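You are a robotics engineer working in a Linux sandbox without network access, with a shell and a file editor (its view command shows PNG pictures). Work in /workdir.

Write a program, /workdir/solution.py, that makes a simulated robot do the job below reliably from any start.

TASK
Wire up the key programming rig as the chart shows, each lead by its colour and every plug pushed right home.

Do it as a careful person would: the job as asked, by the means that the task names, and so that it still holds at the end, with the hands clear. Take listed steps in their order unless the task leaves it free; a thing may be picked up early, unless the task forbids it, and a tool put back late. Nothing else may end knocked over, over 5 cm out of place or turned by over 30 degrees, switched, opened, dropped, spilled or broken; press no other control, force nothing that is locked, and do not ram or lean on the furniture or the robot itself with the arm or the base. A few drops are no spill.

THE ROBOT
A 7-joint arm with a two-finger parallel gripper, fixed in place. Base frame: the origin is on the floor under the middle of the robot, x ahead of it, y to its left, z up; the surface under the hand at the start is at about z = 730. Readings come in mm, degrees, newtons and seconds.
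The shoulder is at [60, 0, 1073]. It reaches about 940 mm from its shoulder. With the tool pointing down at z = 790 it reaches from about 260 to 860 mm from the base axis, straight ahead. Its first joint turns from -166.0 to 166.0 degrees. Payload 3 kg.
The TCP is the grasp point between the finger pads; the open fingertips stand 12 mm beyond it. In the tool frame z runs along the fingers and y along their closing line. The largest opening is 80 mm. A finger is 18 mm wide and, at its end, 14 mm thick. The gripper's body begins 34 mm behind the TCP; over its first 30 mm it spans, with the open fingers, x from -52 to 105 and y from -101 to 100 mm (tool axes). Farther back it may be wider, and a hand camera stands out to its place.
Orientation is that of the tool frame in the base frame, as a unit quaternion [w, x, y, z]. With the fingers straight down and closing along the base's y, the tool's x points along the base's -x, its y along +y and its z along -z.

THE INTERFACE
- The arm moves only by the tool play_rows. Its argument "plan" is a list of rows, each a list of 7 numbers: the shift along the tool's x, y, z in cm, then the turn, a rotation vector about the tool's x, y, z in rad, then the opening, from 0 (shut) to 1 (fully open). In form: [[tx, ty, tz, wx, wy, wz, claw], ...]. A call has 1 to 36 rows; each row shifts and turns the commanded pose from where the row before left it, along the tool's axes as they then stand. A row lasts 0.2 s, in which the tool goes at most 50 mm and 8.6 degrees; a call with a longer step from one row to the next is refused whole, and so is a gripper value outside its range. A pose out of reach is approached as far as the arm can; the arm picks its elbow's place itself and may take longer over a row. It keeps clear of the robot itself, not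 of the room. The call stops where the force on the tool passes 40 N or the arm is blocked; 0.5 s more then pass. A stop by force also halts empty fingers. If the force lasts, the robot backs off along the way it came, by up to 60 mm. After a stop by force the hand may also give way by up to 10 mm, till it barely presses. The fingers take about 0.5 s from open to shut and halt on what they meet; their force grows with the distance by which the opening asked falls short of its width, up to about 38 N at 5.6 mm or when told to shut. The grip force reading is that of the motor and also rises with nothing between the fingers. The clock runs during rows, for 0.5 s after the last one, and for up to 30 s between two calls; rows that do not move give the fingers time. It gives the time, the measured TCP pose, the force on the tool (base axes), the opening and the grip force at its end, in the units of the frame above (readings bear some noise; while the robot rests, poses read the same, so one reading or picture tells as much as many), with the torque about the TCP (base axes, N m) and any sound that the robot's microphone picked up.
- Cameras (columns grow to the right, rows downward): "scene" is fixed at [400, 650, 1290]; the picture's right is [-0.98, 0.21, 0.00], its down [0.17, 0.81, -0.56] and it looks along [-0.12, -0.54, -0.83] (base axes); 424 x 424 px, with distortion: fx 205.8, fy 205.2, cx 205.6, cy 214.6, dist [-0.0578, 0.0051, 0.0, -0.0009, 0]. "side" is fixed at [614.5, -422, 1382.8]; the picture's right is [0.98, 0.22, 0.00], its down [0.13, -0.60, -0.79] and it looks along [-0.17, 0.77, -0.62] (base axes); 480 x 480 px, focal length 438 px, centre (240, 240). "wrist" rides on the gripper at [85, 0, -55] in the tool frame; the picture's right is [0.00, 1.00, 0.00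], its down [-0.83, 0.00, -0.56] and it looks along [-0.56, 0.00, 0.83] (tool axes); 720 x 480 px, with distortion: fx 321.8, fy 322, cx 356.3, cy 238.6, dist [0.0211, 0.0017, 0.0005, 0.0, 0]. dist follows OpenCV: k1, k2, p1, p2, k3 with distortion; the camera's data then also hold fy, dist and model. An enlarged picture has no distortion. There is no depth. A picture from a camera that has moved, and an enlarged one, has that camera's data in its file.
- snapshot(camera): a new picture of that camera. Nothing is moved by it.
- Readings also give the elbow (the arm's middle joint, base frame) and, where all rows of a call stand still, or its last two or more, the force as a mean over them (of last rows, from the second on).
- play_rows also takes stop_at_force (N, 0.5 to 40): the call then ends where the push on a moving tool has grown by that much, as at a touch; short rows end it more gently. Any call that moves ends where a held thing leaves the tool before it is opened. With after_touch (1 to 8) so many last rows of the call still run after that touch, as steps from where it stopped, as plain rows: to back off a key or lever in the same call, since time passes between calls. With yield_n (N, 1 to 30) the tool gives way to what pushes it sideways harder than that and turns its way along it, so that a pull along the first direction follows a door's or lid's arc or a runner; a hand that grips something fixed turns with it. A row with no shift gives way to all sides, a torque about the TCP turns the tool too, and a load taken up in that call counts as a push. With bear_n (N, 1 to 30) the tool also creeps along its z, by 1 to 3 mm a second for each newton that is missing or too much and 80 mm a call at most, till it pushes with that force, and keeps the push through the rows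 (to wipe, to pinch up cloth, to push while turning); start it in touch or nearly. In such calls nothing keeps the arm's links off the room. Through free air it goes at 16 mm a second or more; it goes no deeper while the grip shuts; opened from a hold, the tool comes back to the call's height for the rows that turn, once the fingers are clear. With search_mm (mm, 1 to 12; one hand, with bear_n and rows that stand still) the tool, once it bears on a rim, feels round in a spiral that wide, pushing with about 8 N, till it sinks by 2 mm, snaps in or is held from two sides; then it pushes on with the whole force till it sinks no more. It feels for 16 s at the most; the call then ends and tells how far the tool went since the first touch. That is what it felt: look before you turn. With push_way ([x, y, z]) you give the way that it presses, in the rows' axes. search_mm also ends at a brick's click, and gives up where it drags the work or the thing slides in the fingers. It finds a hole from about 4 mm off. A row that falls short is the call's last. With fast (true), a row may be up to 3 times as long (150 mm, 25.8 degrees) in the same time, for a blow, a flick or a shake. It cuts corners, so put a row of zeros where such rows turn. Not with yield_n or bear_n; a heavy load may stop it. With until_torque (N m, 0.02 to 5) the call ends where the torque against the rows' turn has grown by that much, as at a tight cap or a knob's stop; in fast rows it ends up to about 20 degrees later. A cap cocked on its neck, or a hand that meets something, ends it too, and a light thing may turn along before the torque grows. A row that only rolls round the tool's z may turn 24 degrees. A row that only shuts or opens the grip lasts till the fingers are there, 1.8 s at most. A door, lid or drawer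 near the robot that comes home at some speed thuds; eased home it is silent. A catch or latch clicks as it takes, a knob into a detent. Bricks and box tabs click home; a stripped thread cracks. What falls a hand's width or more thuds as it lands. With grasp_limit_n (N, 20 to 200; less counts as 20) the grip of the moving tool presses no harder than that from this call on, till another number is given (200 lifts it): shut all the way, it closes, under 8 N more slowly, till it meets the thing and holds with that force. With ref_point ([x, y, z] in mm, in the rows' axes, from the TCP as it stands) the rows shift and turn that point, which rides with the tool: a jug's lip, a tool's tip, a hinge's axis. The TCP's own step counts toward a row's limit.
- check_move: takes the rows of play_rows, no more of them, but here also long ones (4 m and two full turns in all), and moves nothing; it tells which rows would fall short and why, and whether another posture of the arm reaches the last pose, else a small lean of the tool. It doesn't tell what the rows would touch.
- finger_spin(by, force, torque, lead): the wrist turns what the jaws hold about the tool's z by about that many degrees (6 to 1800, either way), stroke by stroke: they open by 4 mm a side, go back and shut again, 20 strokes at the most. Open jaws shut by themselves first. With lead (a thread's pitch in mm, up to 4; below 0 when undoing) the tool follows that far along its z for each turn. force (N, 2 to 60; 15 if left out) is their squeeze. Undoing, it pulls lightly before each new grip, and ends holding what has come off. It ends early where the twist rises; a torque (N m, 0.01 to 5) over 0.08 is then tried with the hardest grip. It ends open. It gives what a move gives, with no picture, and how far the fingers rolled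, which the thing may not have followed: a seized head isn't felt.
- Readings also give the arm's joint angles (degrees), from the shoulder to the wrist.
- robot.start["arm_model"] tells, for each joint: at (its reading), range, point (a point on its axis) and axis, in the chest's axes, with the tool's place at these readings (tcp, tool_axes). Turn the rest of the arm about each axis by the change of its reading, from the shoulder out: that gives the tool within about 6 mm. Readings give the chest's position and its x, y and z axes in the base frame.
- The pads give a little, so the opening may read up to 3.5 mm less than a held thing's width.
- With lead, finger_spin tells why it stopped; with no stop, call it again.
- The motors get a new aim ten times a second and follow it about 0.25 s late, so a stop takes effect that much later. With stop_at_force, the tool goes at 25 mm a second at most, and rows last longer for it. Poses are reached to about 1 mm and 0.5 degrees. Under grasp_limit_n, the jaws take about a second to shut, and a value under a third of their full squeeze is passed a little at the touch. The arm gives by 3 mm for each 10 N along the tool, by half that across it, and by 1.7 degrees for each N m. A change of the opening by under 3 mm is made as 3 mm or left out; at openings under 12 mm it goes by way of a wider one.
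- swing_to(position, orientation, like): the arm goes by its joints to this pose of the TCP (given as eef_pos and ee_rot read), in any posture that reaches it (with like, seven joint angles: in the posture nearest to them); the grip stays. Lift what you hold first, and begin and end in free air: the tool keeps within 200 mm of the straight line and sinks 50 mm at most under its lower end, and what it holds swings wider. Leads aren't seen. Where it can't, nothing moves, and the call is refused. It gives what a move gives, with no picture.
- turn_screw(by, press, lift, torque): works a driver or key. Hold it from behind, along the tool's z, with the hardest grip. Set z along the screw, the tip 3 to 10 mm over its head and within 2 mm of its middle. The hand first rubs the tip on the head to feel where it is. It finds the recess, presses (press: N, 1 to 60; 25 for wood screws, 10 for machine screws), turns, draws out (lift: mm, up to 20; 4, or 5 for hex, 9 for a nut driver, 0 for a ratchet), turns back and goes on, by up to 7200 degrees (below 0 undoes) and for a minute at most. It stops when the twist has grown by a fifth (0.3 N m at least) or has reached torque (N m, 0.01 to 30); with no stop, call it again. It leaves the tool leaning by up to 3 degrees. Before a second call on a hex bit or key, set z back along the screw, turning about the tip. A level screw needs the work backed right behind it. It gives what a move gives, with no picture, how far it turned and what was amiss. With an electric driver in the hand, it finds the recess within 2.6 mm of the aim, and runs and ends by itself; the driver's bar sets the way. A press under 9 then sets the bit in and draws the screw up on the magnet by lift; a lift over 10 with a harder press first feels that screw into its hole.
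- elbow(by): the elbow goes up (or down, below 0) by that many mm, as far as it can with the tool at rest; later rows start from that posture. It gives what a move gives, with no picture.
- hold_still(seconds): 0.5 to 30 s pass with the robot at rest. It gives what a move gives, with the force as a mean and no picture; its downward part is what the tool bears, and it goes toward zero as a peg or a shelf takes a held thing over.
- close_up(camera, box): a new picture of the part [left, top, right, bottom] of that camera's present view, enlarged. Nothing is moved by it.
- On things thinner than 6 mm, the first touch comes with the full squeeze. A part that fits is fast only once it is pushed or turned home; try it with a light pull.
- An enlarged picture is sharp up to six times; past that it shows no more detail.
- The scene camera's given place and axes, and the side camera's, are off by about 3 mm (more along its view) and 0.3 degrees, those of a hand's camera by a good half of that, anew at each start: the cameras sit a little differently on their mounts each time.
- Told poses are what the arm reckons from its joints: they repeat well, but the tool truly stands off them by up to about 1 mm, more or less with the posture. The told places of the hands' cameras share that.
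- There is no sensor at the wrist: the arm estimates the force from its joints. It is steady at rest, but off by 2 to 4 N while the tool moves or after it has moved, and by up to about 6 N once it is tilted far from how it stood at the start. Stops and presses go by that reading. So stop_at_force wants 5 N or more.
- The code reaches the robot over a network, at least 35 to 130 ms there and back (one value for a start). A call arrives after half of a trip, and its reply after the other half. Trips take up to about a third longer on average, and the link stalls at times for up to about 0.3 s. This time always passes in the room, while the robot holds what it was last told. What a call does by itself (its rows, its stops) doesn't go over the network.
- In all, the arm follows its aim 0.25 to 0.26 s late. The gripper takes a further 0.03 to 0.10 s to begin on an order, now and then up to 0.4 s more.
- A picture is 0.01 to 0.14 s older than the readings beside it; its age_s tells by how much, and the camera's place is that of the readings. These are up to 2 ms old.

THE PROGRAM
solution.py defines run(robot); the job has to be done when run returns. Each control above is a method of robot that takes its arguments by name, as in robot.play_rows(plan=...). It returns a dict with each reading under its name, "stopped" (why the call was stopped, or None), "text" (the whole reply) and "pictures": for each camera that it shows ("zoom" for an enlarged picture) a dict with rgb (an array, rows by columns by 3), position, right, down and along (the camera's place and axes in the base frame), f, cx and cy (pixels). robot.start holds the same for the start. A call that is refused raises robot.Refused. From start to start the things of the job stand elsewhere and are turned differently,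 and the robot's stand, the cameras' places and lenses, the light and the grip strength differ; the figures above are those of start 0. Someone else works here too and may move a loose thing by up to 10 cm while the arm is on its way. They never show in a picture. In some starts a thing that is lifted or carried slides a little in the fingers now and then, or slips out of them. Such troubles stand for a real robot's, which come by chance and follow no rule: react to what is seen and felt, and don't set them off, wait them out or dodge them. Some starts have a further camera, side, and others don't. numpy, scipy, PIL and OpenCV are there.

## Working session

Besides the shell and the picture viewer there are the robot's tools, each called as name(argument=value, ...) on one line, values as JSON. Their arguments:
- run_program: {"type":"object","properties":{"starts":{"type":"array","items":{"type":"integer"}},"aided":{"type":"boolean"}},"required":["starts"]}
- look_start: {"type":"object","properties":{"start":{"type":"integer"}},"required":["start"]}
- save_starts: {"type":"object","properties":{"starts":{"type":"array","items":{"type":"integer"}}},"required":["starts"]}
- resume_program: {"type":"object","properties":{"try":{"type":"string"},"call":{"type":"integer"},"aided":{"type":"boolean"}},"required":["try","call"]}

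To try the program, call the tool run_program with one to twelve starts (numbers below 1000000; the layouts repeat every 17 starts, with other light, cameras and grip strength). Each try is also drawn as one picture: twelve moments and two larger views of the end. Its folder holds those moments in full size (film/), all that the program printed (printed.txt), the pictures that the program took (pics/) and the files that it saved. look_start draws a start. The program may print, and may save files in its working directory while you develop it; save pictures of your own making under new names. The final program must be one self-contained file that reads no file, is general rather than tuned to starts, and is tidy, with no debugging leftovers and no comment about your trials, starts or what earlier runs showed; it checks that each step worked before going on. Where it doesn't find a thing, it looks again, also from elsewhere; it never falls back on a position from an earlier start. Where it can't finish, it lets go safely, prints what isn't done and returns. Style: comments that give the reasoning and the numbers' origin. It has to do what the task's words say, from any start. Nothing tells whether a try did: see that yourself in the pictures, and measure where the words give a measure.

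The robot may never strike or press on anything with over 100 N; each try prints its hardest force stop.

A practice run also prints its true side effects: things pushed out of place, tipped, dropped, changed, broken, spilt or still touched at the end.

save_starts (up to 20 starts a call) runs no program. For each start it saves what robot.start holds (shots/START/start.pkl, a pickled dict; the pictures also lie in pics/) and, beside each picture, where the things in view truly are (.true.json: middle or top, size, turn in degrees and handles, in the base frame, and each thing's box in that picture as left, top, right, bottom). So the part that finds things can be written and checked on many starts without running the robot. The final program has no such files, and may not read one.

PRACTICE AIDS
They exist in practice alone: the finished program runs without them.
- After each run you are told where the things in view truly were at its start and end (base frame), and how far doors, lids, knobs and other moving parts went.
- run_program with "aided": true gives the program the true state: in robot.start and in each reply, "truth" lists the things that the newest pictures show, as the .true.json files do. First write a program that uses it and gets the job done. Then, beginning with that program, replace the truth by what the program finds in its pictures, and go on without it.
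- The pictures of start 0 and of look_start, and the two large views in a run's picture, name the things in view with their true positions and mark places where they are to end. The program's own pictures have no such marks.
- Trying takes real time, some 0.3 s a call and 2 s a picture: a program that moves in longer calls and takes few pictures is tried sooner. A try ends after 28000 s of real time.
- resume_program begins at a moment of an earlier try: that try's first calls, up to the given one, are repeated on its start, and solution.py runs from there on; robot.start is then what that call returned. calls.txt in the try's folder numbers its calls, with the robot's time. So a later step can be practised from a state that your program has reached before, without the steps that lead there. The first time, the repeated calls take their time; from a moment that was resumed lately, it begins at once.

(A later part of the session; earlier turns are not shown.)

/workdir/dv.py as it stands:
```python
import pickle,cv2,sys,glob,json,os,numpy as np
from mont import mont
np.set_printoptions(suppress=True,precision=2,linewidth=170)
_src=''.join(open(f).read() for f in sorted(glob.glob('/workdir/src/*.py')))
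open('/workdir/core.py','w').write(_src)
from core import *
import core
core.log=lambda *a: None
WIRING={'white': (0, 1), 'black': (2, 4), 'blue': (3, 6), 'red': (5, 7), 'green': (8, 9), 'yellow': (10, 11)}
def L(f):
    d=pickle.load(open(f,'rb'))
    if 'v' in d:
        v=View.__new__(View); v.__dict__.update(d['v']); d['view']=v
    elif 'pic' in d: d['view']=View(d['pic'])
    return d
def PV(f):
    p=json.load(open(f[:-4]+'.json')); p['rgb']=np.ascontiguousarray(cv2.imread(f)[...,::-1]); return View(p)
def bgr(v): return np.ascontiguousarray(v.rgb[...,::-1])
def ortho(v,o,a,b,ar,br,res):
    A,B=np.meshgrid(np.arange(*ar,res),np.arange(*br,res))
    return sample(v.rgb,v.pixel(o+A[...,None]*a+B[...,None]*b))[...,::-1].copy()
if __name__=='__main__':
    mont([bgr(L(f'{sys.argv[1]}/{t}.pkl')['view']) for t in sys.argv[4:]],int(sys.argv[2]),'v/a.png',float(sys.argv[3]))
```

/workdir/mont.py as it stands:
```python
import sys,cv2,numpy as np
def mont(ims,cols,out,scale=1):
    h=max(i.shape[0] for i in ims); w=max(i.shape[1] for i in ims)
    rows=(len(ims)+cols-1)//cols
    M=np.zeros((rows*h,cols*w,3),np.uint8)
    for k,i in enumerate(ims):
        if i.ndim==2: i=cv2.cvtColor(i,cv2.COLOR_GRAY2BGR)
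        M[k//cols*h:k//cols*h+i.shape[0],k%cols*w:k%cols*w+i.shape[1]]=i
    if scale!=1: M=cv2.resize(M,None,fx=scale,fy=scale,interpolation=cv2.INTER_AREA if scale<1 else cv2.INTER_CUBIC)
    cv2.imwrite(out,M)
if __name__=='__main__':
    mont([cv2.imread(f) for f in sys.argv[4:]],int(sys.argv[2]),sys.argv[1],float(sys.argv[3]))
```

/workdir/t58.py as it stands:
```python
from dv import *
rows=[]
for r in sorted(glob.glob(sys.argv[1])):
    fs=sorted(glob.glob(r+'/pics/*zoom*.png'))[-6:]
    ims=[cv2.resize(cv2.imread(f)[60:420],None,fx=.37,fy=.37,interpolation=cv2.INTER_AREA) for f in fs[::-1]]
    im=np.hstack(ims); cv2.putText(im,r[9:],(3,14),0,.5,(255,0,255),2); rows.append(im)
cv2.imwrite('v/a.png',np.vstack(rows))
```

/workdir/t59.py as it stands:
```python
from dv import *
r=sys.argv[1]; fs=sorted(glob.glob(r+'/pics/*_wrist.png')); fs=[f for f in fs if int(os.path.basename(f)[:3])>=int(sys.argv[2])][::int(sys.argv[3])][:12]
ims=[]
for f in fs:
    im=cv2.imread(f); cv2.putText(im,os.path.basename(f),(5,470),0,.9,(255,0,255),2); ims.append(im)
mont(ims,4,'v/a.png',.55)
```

View /workdir/v/a.png

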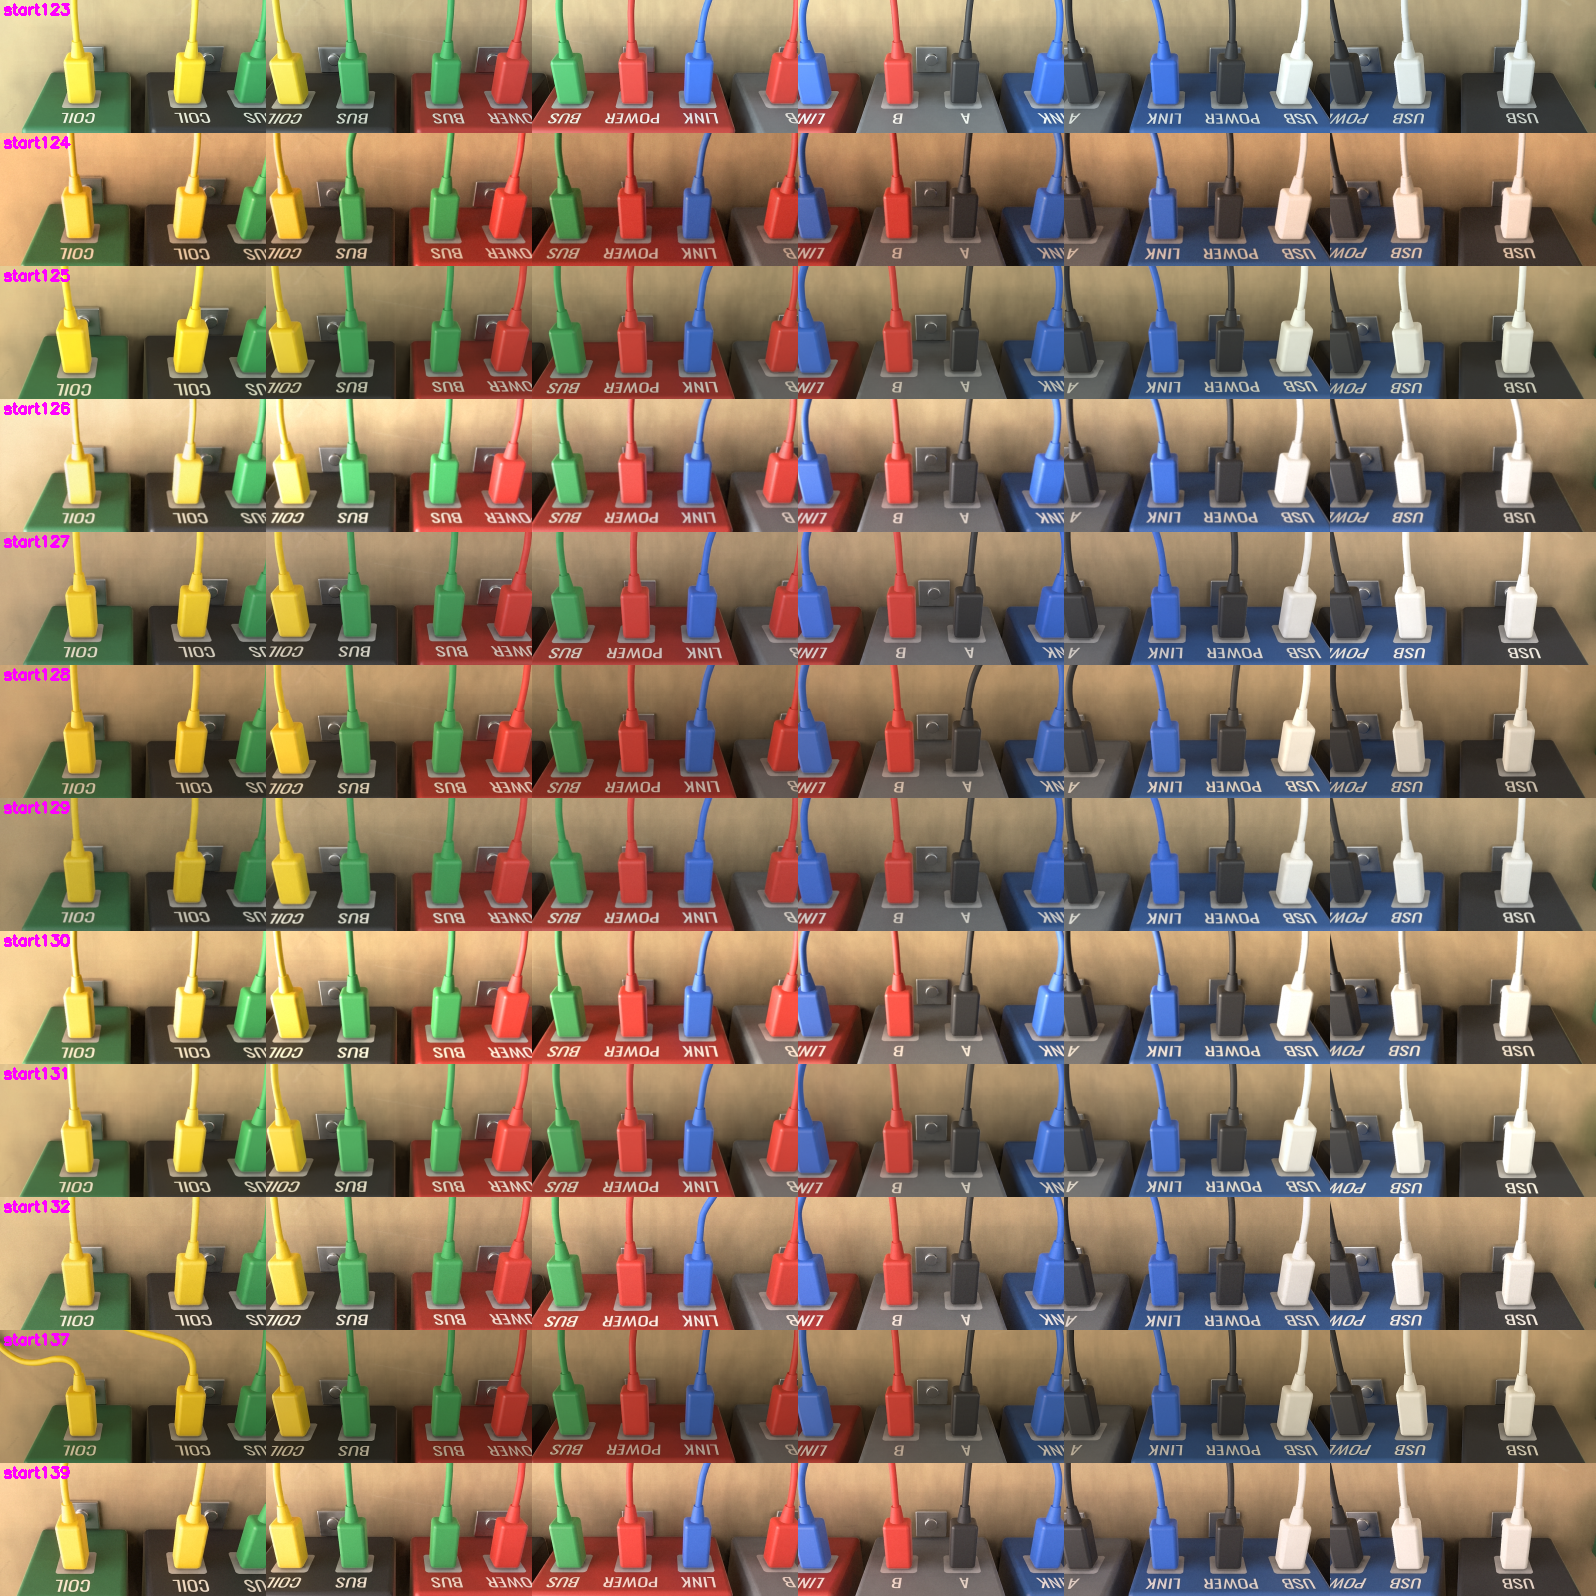

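```bash
cd /workdir && python3 - <<'E'
import sys; sys.argv=['x']
from dv import *
fs=sorted(glob.glob('runs/040_start137/pics/*zoom*.png'))[-6:]
ims=[cv2.resize(cv2.imread(fs[k]),(540,360)) for k in (1,3)]
ws=sorted(glob.glob('runs/040_start123/pics/*_wrist.png')); print([os.path.basename(f)[:3] for f in ws])
cv2.imwrite('v/b.png',np.hstack(ims))
E
python3 t59.py runs/040_start123 150 2
```

```text
['000', '002', '008', '010', '012', '017', '020', '022', '040', '057', '059', '062', '097', '126', '128', '130', '146', '162', '164', '166', '182', '198', '200', '202', '238', '268', '270', '272', '287', '289', '291', '322', '348', '350', '352', '378', '404', '406', '409', '435', '461', '463', '465', '494']
```

View /workdir/v/b.png

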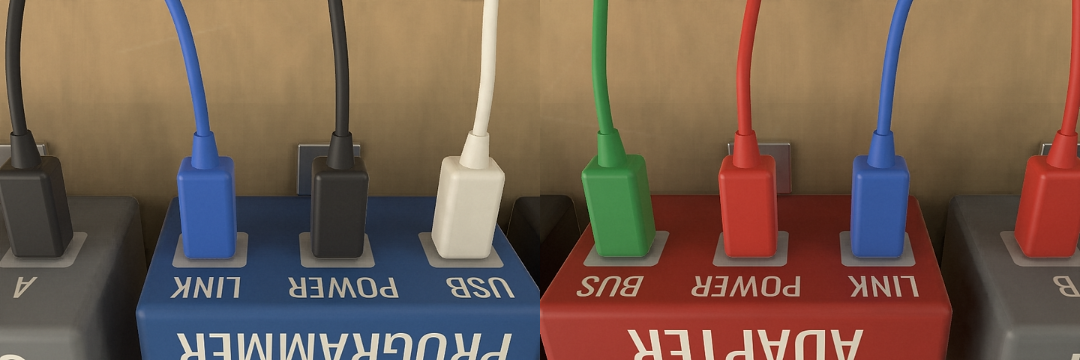

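View /workdir/v/a.png

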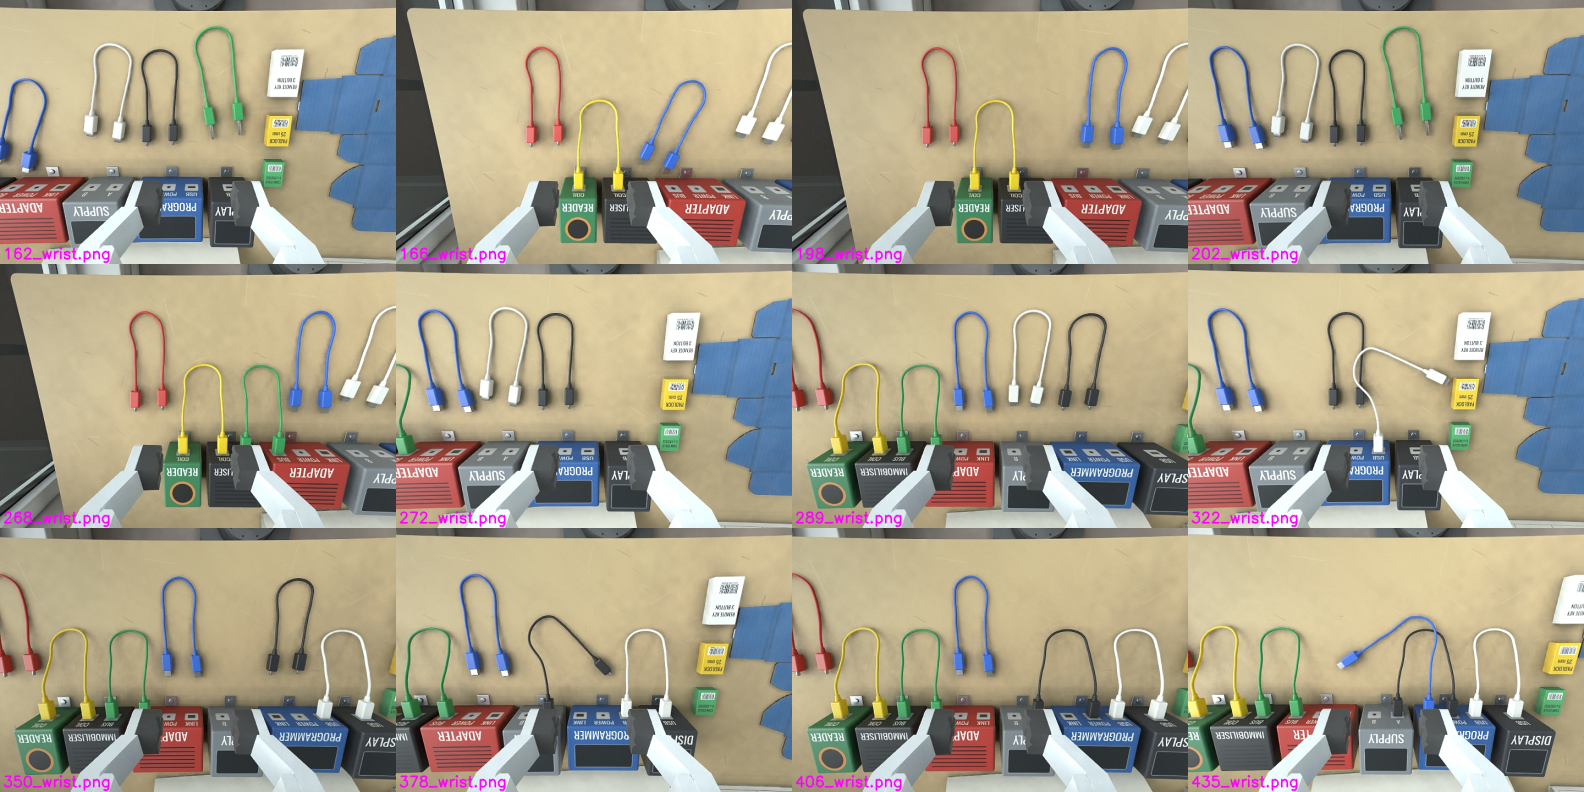

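run_program(starts=[133,134,135,136,138,154,156,171])

```text
start 133: the program ran to its end; ended at 754 s after 479 calls; force stops 0; side effects: none; picture: runs/041_start133/film.png
truly, at the start (base frame, mm): green lead middle [316.0, 430.0, 734.0]; green plug middle [391.0, 503.0, 737.0], turned -60.0 degrees; green plug middle [417.0, 458.0, 737.0], turned -61.0 degrees; black lead middle [385.0, 312.0, 734.0]; black plug middle [445.0, 385.0, 737.0], turned -55.0 degrees; black plug middle [475.0, 342.0, 737.0], turned -55.0 degrees; white lead middle [491.0, 265.0, 734.0]; white plug middle [535.0, 349.0, 737.0], turned -44.0 degrees; white plug middle [572.0, 313.0, 737.0], turned -44.0 degrees; yellow lead middle [533.0, 165.0, 734.0]; yellow plug middle [601.0, 235.0, 737.0], turned -59.0 degrees; yellow plug middle [627.0, 190.0, 737.0], turned -59.0 degrees; blue lead middle [641.0, 72.0, 734.0]; blue plug middle [688.0, 151.0, 737.0], turned -45.0 degrees; blue plug middle [713.0, 137.0, 737.0], turned -34.0 degrees; red lead middle [687.0, 17.0, 734.0]
truly, at the end (base frame, mm): green lead middle [682.0, 160.0, 752.0]; green plug middle [731.0, 249.0, 772.0], turned -45.0 degrees; green plug middle [773.0, 208.0, 772.0], turned -45.0 degrees; black lead middle [498.0, 344.0, 757.0]; black plug middle [525.0, 441.0, 772.0], turned -45.0 degrees; black plug middle [594.0, 371.0, 772.0], turned -45.0 degrees; white lead middle [409.0, 434.0, 752.0]; white plug middle [445.0, 520.0, 772.0], turned -45.0 degrees; white plug middle [495.0, 470.0, 772.0], turned -45.0 degrees; yellow lead middle [758.0, 84.0, 752.0]; yellow plug middle [796.0, 172.0, 772.0], turned -45.0 degrees; yellow plug middle [847.0, 122.0, 772.0], turned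 -45.0 degrees; blue lead middle [551.0, 298.0, 759.0]; blue plug middle [556.0, 412.0, 772.0], turned -45.0 degrees; blue plug middle [665.0, 303.0, 772.0], turned -45.0 degrees; red lead middle [597.0, 245.0, 755.0]
the blue plug had to be pulled into the open

start 134: the program ran to its end; ended at 696 s after 445 calls; force stops 0; side effects: none; picture: runs/041_start134/film.png
truly, at the start (base frame, mm): green lead middle [195.0, 434.0, 734.0]; green plug middle [252.0, 522.0, 737.0], turned -47.0 degrees; green plug middle [287.0, 484.0, 737.0], turned -47.0 degrees; black lead middle [287.0, 341.0, 734.0]; black plug middle [350.0, 412.0, 737.0], turned -57.0 degrees; black plug middle [378.0, 368.0, 737.0], turned -57.0 degrees; white lead middle [385.0, 254.0, 734.0]; white plug middle [431.0, 337.0, 737.0], turned -45.0 degrees; white plug middle [468.0, 300.0, 737.0], turned -45.0 degrees; yellow lead middle [422.0, 182.0, 734.0]; yellow plug middle [488.0, 253.0, 737.0], turned -58.0 degrees; yellow plug middle [516.0, 209.0, 737.0], turned -58.0 degrees; blue lead middle [503.0, 89.0, 734.0]; blue plug middle [561.0, 167.0, 737.0], turned -52.0 degrees; blue plug middle [593.0, 126.0, 737.0], turned -52.0 degrees; red lead middle [618.0, 53.0, 734.0]
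truly, at the end (base frame, mm): green lead middle [576.0, 195.0, 752.0]; green plug middle [625.0, 285.0, 772.0], turned -45.0 degrees; green plug middle [666.0, 243.0, 772.0], turned -45.0 degrees; black lead middle [392.0, 380.0, 754.0]; black plug middle [419.0, 476.0, 772.0], turned -45.0 degrees; black plug middle [488.0, 406.0, 772.0], turned -45.0 degrees; white lead middle [302.0, 469.0, 751.0]; white plug middle [339.0, 555.0, 772.0], turned -45.0 degrees; white plug middle [389.0, 506.0, 772.0], turned -45.0 degrees; yellow lead middle [652.0, 119.0, 752.0]; yellow plug middle [690.0, 208.0, 772.0], turned -45.0 degrees; yellow plug middle [741.0, 157.0, 772.0], turned -45.0 degrees; blue lead middle [445.0, 334.0, 757.0]; blue plug middle [450.0, 447.0, 772.0], turned -44.0 degrees; blue plug middle [559.0, 338.0, 772.0], turned -45.0 degrees; red lead middle [491.0, 280.0, 754.0]

start 135: the program ran to its end; ended at 689 s after 441 calls; force stops 0; side effects: none; picture: runs/041_start135/film.png
truly, at the start (base frame, mm): green lead middle [270.0, 393.0, 734.0]; green plug middle [285.0, 496.0, 737.0], turned -23.0 degrees; green plug middle [333.0, 476.0, 737.0], turned -23.0 degrees; black lead middle [354.0, 347.0, 734.0]; black plug middle [386.0, 436.0, 737.0], turned -36.0 degrees; black plug middle [428.0, 405.0, 737.0], turned -36.0 degrees; white lead middle [342.0, 260.0, 734.0]; white plug middle [401.0, 333.0, 738.0], turned -55.0 degrees; white plug middle [432.0, 291.0, 737.0], turned -55.0 degrees; yellow lead middle [459.0, 206.0, 734.0]; yellow plug middle [506.0, 291.0, 737.0], turned -44.0 degrees; yellow plug middle [543.0, 255.0, 737.0], turned -44.0 degrees; blue lead middle [544.0, 122.0, 734.0];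 blue plug middle [583.0, 210.0, 737.0], turned -39.0 degrees; blue plug middle [623.0, 178.0, 737.0], turned -39.0 degrees; red lead middle [530.0, 15.0, 734.0]
truly, at the end (base frame, mm): green lead middle [577.0, 195.0, 752.0]; green plug middle [625.0, 285.0, 772.0], turned -45.0 degrees; green plug middle [666.0, 243.0, 772.0], turned -45.0 degrees; black lead middle [392.0, 379.0, 756.0]; black plug middle [419.0, 476.0, 772.0], turned -45.0 degrees; black plug middle [488.0, 406.0, 772.0], turned -45.0 degrees; white lead middle [303.0, 469.0, 752.0]; white plug middle [339.0, 555.0, 772.0], turned -45.0 degrees; white plug middle [389.0, 505.0, 772.0], turned -45.0 degrees; yellow lead middle [652.0, 119.0, 752.0]; yellow plug middle [690.0, 208.0, 772.0], turned -45.0 degrees; yellow plug middle [741.0, 157.0, 772.0], turned -45.0 degrees; blue lead middle [445.0, 333.0, 759.0]; blue plug middle [450.0, 447.0, 772.0], turned -44.0 degrees; blue plug middle [559.0, 338.0, 772.0], turned -45.0 degrees; red lead middle [491.0, 280.0, 755.0]

start 136: the program ran to its end; ended at 703 s after 441 calls; force stops 0; side effects: none; picture: runs/041_start136/film.png
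truly, at the start (base frame, mm): green lead middle [241.0, 427.0, 734.0]; green plug middle [307.0, 509.0, 737.0], turned -53.0 degrees; green plug middle [338.0, 467.0, 737.0], turned -53.0 degrees; black lead middle [325.0, 334.0, 734.0]; black plug middle [393.0, 400.0, 737.0], turned -61.0 degrees; black plug middle [418.0, 355.0, 737.0], turned -61.0 degrees; white lead middle [439.0, 206.0, 734.0]; white plug middle [451.0, 298.0, 737.0], turned -23.0 degrees; white plug middle [500.0, 280.0, 737.0], turned -24.0 degrees; yellow lead middle [513.0, 159.0, 734.0]; yellow plug middle [560.0, 247.0, 737.0], turned -43.0 degrees; yellow plug middle [596.0, 209.0, 737.0], turned -44.0 degrees; blue lead middle [585.0, 65.0, 734.0]; blue plug middle [620.0, 155.0, 737.0], turned -37.0 degrees; blue plug middle [662.0, 123.0, 737.0], turned -37.0 degrees; red lead middle [589.0, -35.0, 734.0]
truly, at the end (base frame, mm): green lead middle [612.0, 159.0, 752.0]; green plug middle [660.0, 249.0, 772.0], turned -45.0 degrees; green plug middle [702.0, 208.0, 772.0], turned -45.0 degrees; black lead middle [428.0, 344.0, 752.0]; black plug middle [454.0, 441.0, 772.0], turned -45.0 degrees; black plug middle [524.0, 371.0, 772.0], turned -45.0 degrees; white lead middle [339.0, 434.0, 751.0]; white plug middle [375.0, 520.0, 772.0], turned -45.0 degrees; white plug middle [424.0, 470.0, 772.0], turned -45.0 degrees; yellow lead middle [686.0, 82.0, 758.0]; yellow plug middle [726.0, 172.0, 772.0], turned -45.0 degrees; yellow plug middle [776.0, 122.0, 772.0], turned -45.0 degrees; blue lead middle [480.0, 299.0, 755.0]; blue plug middle [485.0, 412.0, 772.0], turned -45.0 degrees; blue plug middle [595.0, 303.0, 772.0], turned -45.0 degrees; red lead middle [527.0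, 245.0, 753.0]

start 138: the program ran to its end; ended at 715 s after 438 calls; force stops 0; side effects: none; picture: runs/041_start138/film.png
truly, at the start (base frame, mm): green lead middle [124.0, 455.0, 733.0]; green plug middle [195.0, 533.0, 737.0], turned -58.0 degrees; green plug middle [222.0, 489.0, 737.0], turned -58.0 degrees; black lead middle [245.0, 370.0, 734.0]; black plug middle [307.0, 441.0, 737.0], turned -57.0 degrees; black plug middle [335.0, 398.0, 737.0], turned -57.0 degrees; white lead middle [315.0, 258.0, 735.0]; white plug middle [351.0, 346.0, 737.0], turned -39.0 degrees; white plug middle [392.0, 313.0, 737.0], turned -38.0 degrees; yellow lead middle [383.0, 253.0, 734.0]; yellow plug middle [462.0, 309.0, 737.0], turned -70.0 degrees; yellow plug middle [480.0, 260.0, 737.0], turned -70.0 degrees; blue lead middle [446.0, 151.0, 734.0]; blue plug middle [513.0, 221.0, 737.0], turned -60.0 degrees; blue plug middle [540.0, 176.0, 737.0], turned -60.0 degrees; red lead middle [469.0, 1.0, 733.0]
truly, at the end (base frame, mm): green lead middle [507.0, 194.0, 752.0]; green plug middle [554.0, 285.0, 772.0], turned -45.0 degrees; green plug middle [596.0, 243.0, 772.0], turned -45.0 degrees; black lead middle [321.0, 380.0, 754.0]; black plug middle [348.0, 476.0, 772.0], turned -45.0 degrees; black plug middle [418.0, 406.0, 772.0], turned -45.0 degrees; white lead middle [232.0, 469.0, 752.0]; white plug middle [268.0, 555.0, 772.0], turned -45.0 degrees; white plug middle [318.0, 506.0, 772.0], turned -45.0 degrees; yellow lead middle [581.0, 119.0, 752.0]; yellow plug middle [620.0, 208.0, 772.0], turned -45.0 degrees; yellow plug middle [670.0, 157.0, 772.0], turned -45.0 degrees; blue lead middle [374.0, 334.0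, 757.0]; blue plug middle [379.0, 447.0, 772.0], turned -45.0 degrees; blue plug middle [488.0, 338.0, 772.0], turned -45.0 degrees; red lead middle [420.0, 280.0, 754.0]

start 154: the program ran to its end; ended at 741 s after 466 calls; force stops 0; side effects: none; picture: runs/041_start154/film.png
truly, at the start (base frame, mm): green lead middle [261.0, 394.0, 734.0]; green plug middle [331.0, 472.0, 737.0], turned -56.0 degrees; green plug middle [360.0, 429.0, 737.0], turned -56.0 degrees; black lead middle [321.0, 298.0, 734.0]; black plug middle [374.0, 376.0, 737.0], turned -50.0 degrees; black plug middle [407.0, 337.0, 737.0], turned -50.0 degrees; white lead middle [387.0, 206.0, 734.0]; white plug middle [437.0, 287.0, 737.0], turned -48.0 degrees; white plug middle [472.0, 248.0, 737.0], turned -48.0 degrees; yellow lead middle [515.0, 212.0, 734.0]; yellow plug middle [529.0, 297.0, 737.0], turned -76.0 degrees; yellow plug middle [541.0, 246.0, 737.0], turned -76.0 degrees; blue lead middle [528.0, 158.0, 734.0]; blue plug middle [604.0, 218.0, 738.0], turned -66.0 degrees; blue plug middle [625.0, 171.0, 737.0], turned -66.0 degrees; red lead middle [625.0, -39.0, 734.0]
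truly, at the end (base frame, mm): green lead middle [612.0, 160.0, 752.0]; green plug middle [660.0, 249.0, 772.0], turned -45.0 degrees; green plug middle [702.0, 207.0, 772.0], turned -45.0 degrees; black lead middle [427.0, 344.0, 755.0]; black plug middle [454.0, 441.0, 772.0], turned -45.0 degrees; black plug middle [524.0, 371.0, 772.0], turned -45.0 degrees; white lead middle [338.0, 434.0, 752.0]; white plug middle [375.0, 520.0, 772.0], turned -45.0 degrees; white plug middle [424.0, 470.0, 772.0], turned -45.0 degrees; yellow lead middle [751.0, 80.0, 753.0]; yellow plug middle [726.0, 172.0, 772.0], turned -45.0 degrees; yellow plug middle [776.0, 122.0, 772.0], turned -45.0 degrees; blue lead middle [480.0, 298.0, 759.0]; blue plug middle [595.0, 303.0, 772.0], turned 135.0 degrees; blue plug middle [485.0, 412.0, 772.0], turned 135.0 degrees; red lead middle [526.0, 244.0, 756.0]
the black plug had to be pulled into the open

start 156: the program ran to its end; ended at 728 s after 461 calls; force stops 0; side effects: none; picture: runs/041_start156/film.png
truly, at the start (base frame, mm): green lead middle [375.0, 411.0, 736.0]; green plug middle [402.0, 511.0, 737.0], turned -30.0 degrees; green plug middle [448.0, 488.0, 738.0], turned -29.0 degrees; black lead middle [401.0, 377.0, 734.0]; black plug middle [482.0, 437.0, 737.0], turned -63.0 degrees; black plug middle [488.0, 384.0, 737.0], turned -66.0 degrees; white lead middle [491.0, 249.0, 734.0]; white plug middle [545.0, 326.0, 737.0], turned -51.0 degrees; white plug middle [578.0, 286.0, 737.0], turned -51.0 degrees; yellow lead middle [590.0, 157.0, 734.0]; yellow plug middle [613.0, 251.0, 737.0], turned -29.0 degrees; yellow plug middle [658.0, 226.0, 737.0], turned -29.0 degrees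; blue lead middle [697.0, 100.0, 734.0]; blue plug middle [710.0, 196.0, 737.0], turned -23.0 degrees; blue plug middle [758.0, 176.0, 737.0], turned -23.0 degrees; red lead middle [783.0, -2.0, 734.0]
truly, at the end (base frame, mm): green lead middle [718.0, 195.0, 752.0]; green plug middle [766.0, 285.0, 772.0], turned -45.0 degrees; green plug middle [808.0, 243.0, 772.0], turned -45.0 degrees; black lead middle [534.0, 380.0, 752.0]; black plug middle [560.0, 476.0, 772.0], turned -45.0 degrees; black plug middle [630.0, 406.0, 772.0], turned -45.0 degrees; white lead middle [444.0, 469.0, 752.0]; white plug middle [481.0, 555.0, 772.0], turned -45.0 degrees; white plug middle [530.0, 505.0, 772.0], turned -44.0 degrees; yellow lead middle [793.0, 119.0, 752.0]; yellow plug middle [832.0, 207.0, 772.0], turned -45.0 degrees; yellow plug middle [882.0, 157.0, 772.0], turned -45.0 degrees; blue lead middle [587.0, 334.0, 755.0]; blue plug middle [591.0, 447.0, 772.0], turned -44.0 degrees; blue plug middle [701.0, 338.0, 772.0], turned -45.0 degrees; red lead middle [634.0, 280.0, 752.0]
the white plug had to be pulled into the open

start 171: the program ran to its end; ended at 721 s after 437 calls; force stops 0; side effects: none; picture: runs/041_start171/film.png
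truly, at the start (base frame, mm): green lead middle [261.0, 394.0, 734.0]; green plug middle [331.0, 472.0, 737.0], turned -56.0 degrees; green plug middle [360.0, 429.0, 737.0], turned -56.0 degrees; black lead middle [321.0, 298.0, 734.0]; black plug middle [374.0, 376.0, 737.0], turned -50.0 degrees; black plug middle [407.0, 337.0, 737.0], turned -50.0 degrees; white lead middle [387.0, 206.0, 734.0]; white plug middle [437.0, 287.0, 737.0], turned -48.0 degrees; white plug middle [472.0, 248.0, 737.0], turned -48.0 degrees; yellow lead middle [515.0, 212.0, 734.0]; yellow plug middle [529.0, 297.0, 737.0], turned -76.0 degrees; yellow plug middle [541.0, 246.0, 737.0], turned -76.0 degrees; blue lead middle [528.0, 158.0, 734.0]; blue plug middle [604.0, 218.0, 738.0], turned -66.0 degrees; blue plug middle [625.0, 171.0, 737.0], turned -66.0 degrees; red lead middle [625.0, -39.0, 734.0]
truly, at the end (base frame, mm): green lead middle [612.0, 159.0, 752.0]; green plug middle [660.0, 249.0, 772.0], turned -45.0 degrees; green plug middle [702.0, 207.0, 772.0], turned -45.0 degrees; black lead middle [427.0, 344.0, 755.0]; black plug middle [454.0, 441.0, 772.0], turned -45.0 degrees; black plug middle [524.0, 371.0, 772.0], turned -45.0 degrees; white lead middle [338.0, 434.0, 752.0]; white plug middle [375.0, 520.0, 772.0], turned -45.0 degrees; white plug middle [424.0, 470.0, 772.0], turned -45.0 degrees; yellow lead middle [751.0, 80.0, 753.0]; yellow plug middle [726.0, 172.0, 772.0], turned -45.0 degrees; yellow plug middle [776.0, 122.0, 772.0], turned -45.0 degrees; blue lead middle [481.0, 298.0, 759.0]; blue plug middle [595.0, 303.0, 772.0], turned 135.0 degrees; blue plug middle [485.0, 412.0, 772.0], turned 135.0 degrees; red lead middle [526.0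, 244.0, 756.0]
```

```bash
cd /workdir; md5sum solution.py final_v2.py runs/041_start171/solution.py; grep -niE "open\(|pickle|truth|start [0-9]|trial|DEV" solution.py | head; cat runs/04[01]*/printed.txt | sort | uniq -c; python3 t58.py 'runs/041*'
```

```text
800b167c79f564968549fd2c50a1e11e  solution.py
800b167c79f564968549fd2c50a1e11e  final_v2.py
800b167c79f564968549fd2c50a1e11e  runs/041_start171/solution.py
      1 the black plug had to be pulled into the open
      1 the blue plug had to be pulled into the open
      1 the blue plug sits too far askew in the fingers
      1 the red plug had to be pulled into the open
      1 the white lead slipped out of the fingers
      2 the white plug had to be pulled into the open
```

View /workdir/v/a.png

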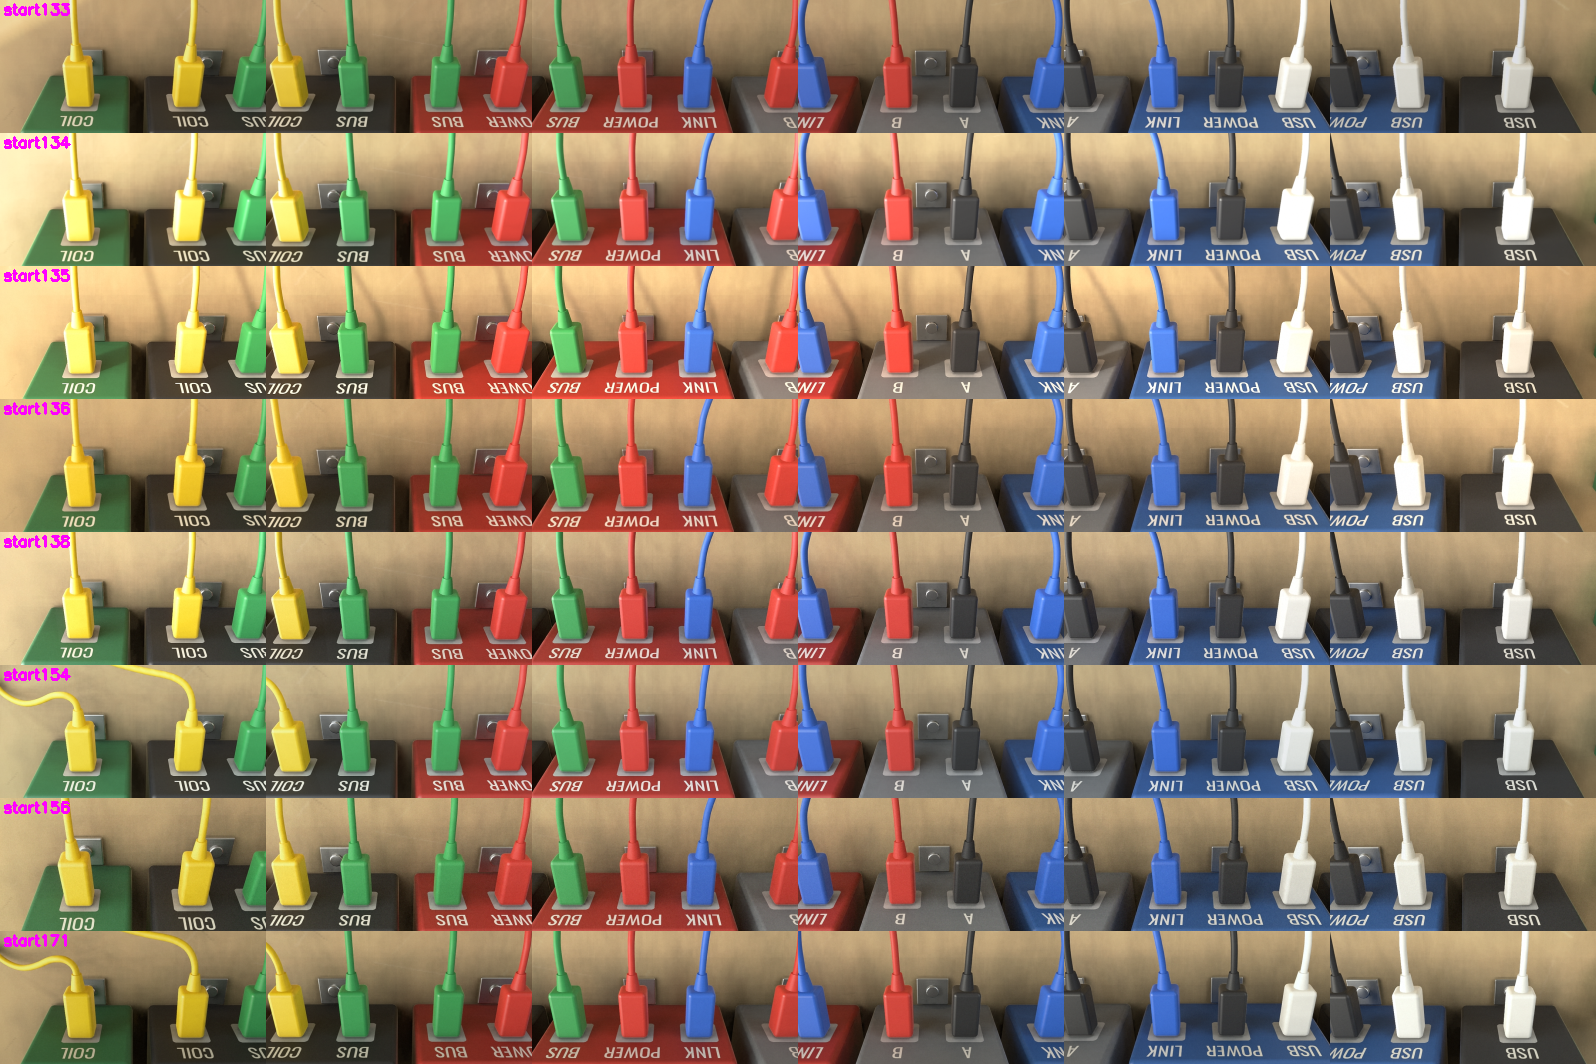

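View /workdir/runs/041_start171/film.png

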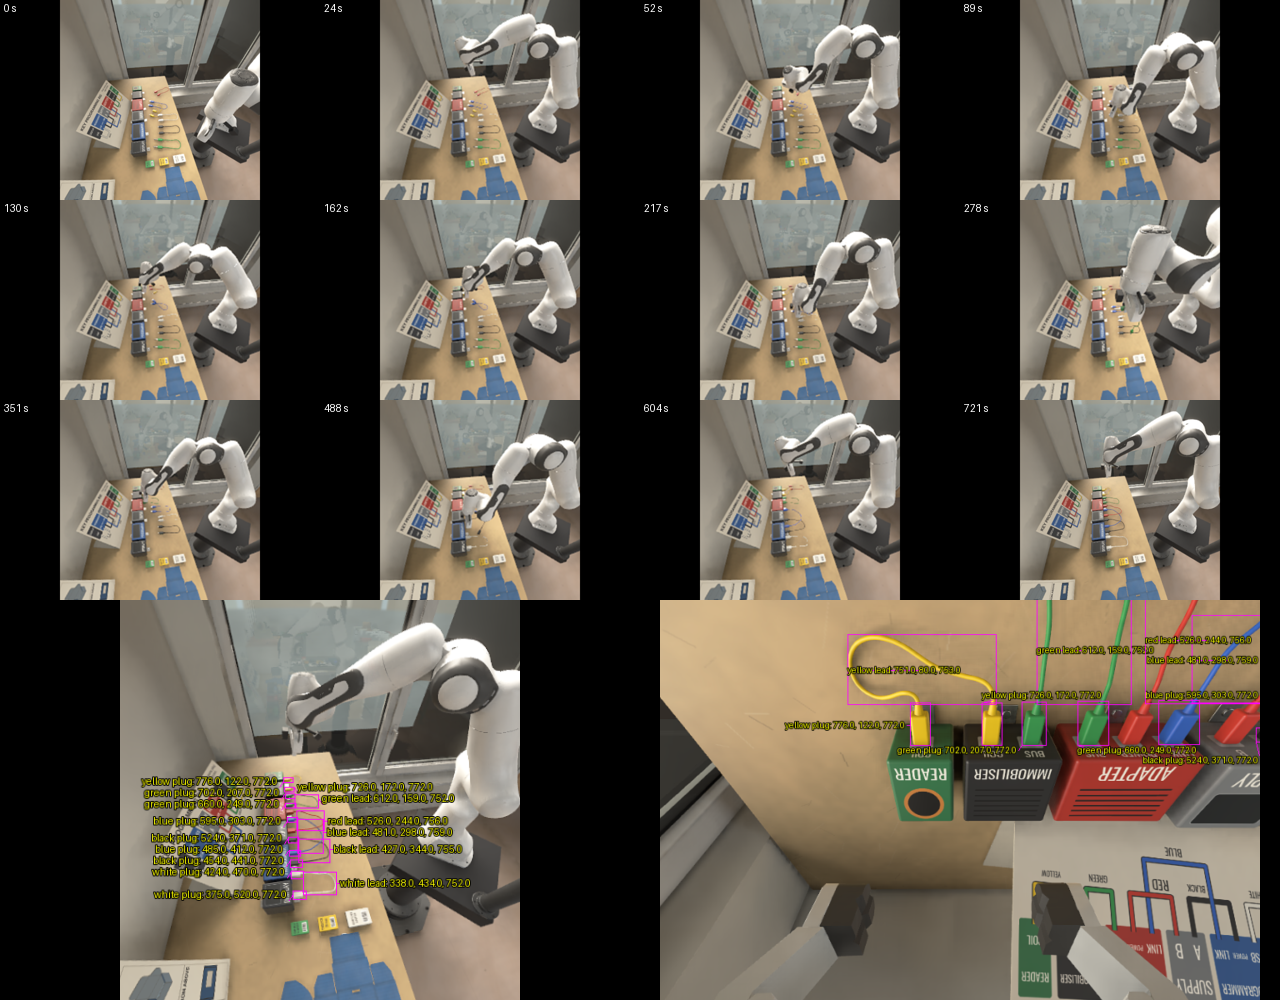

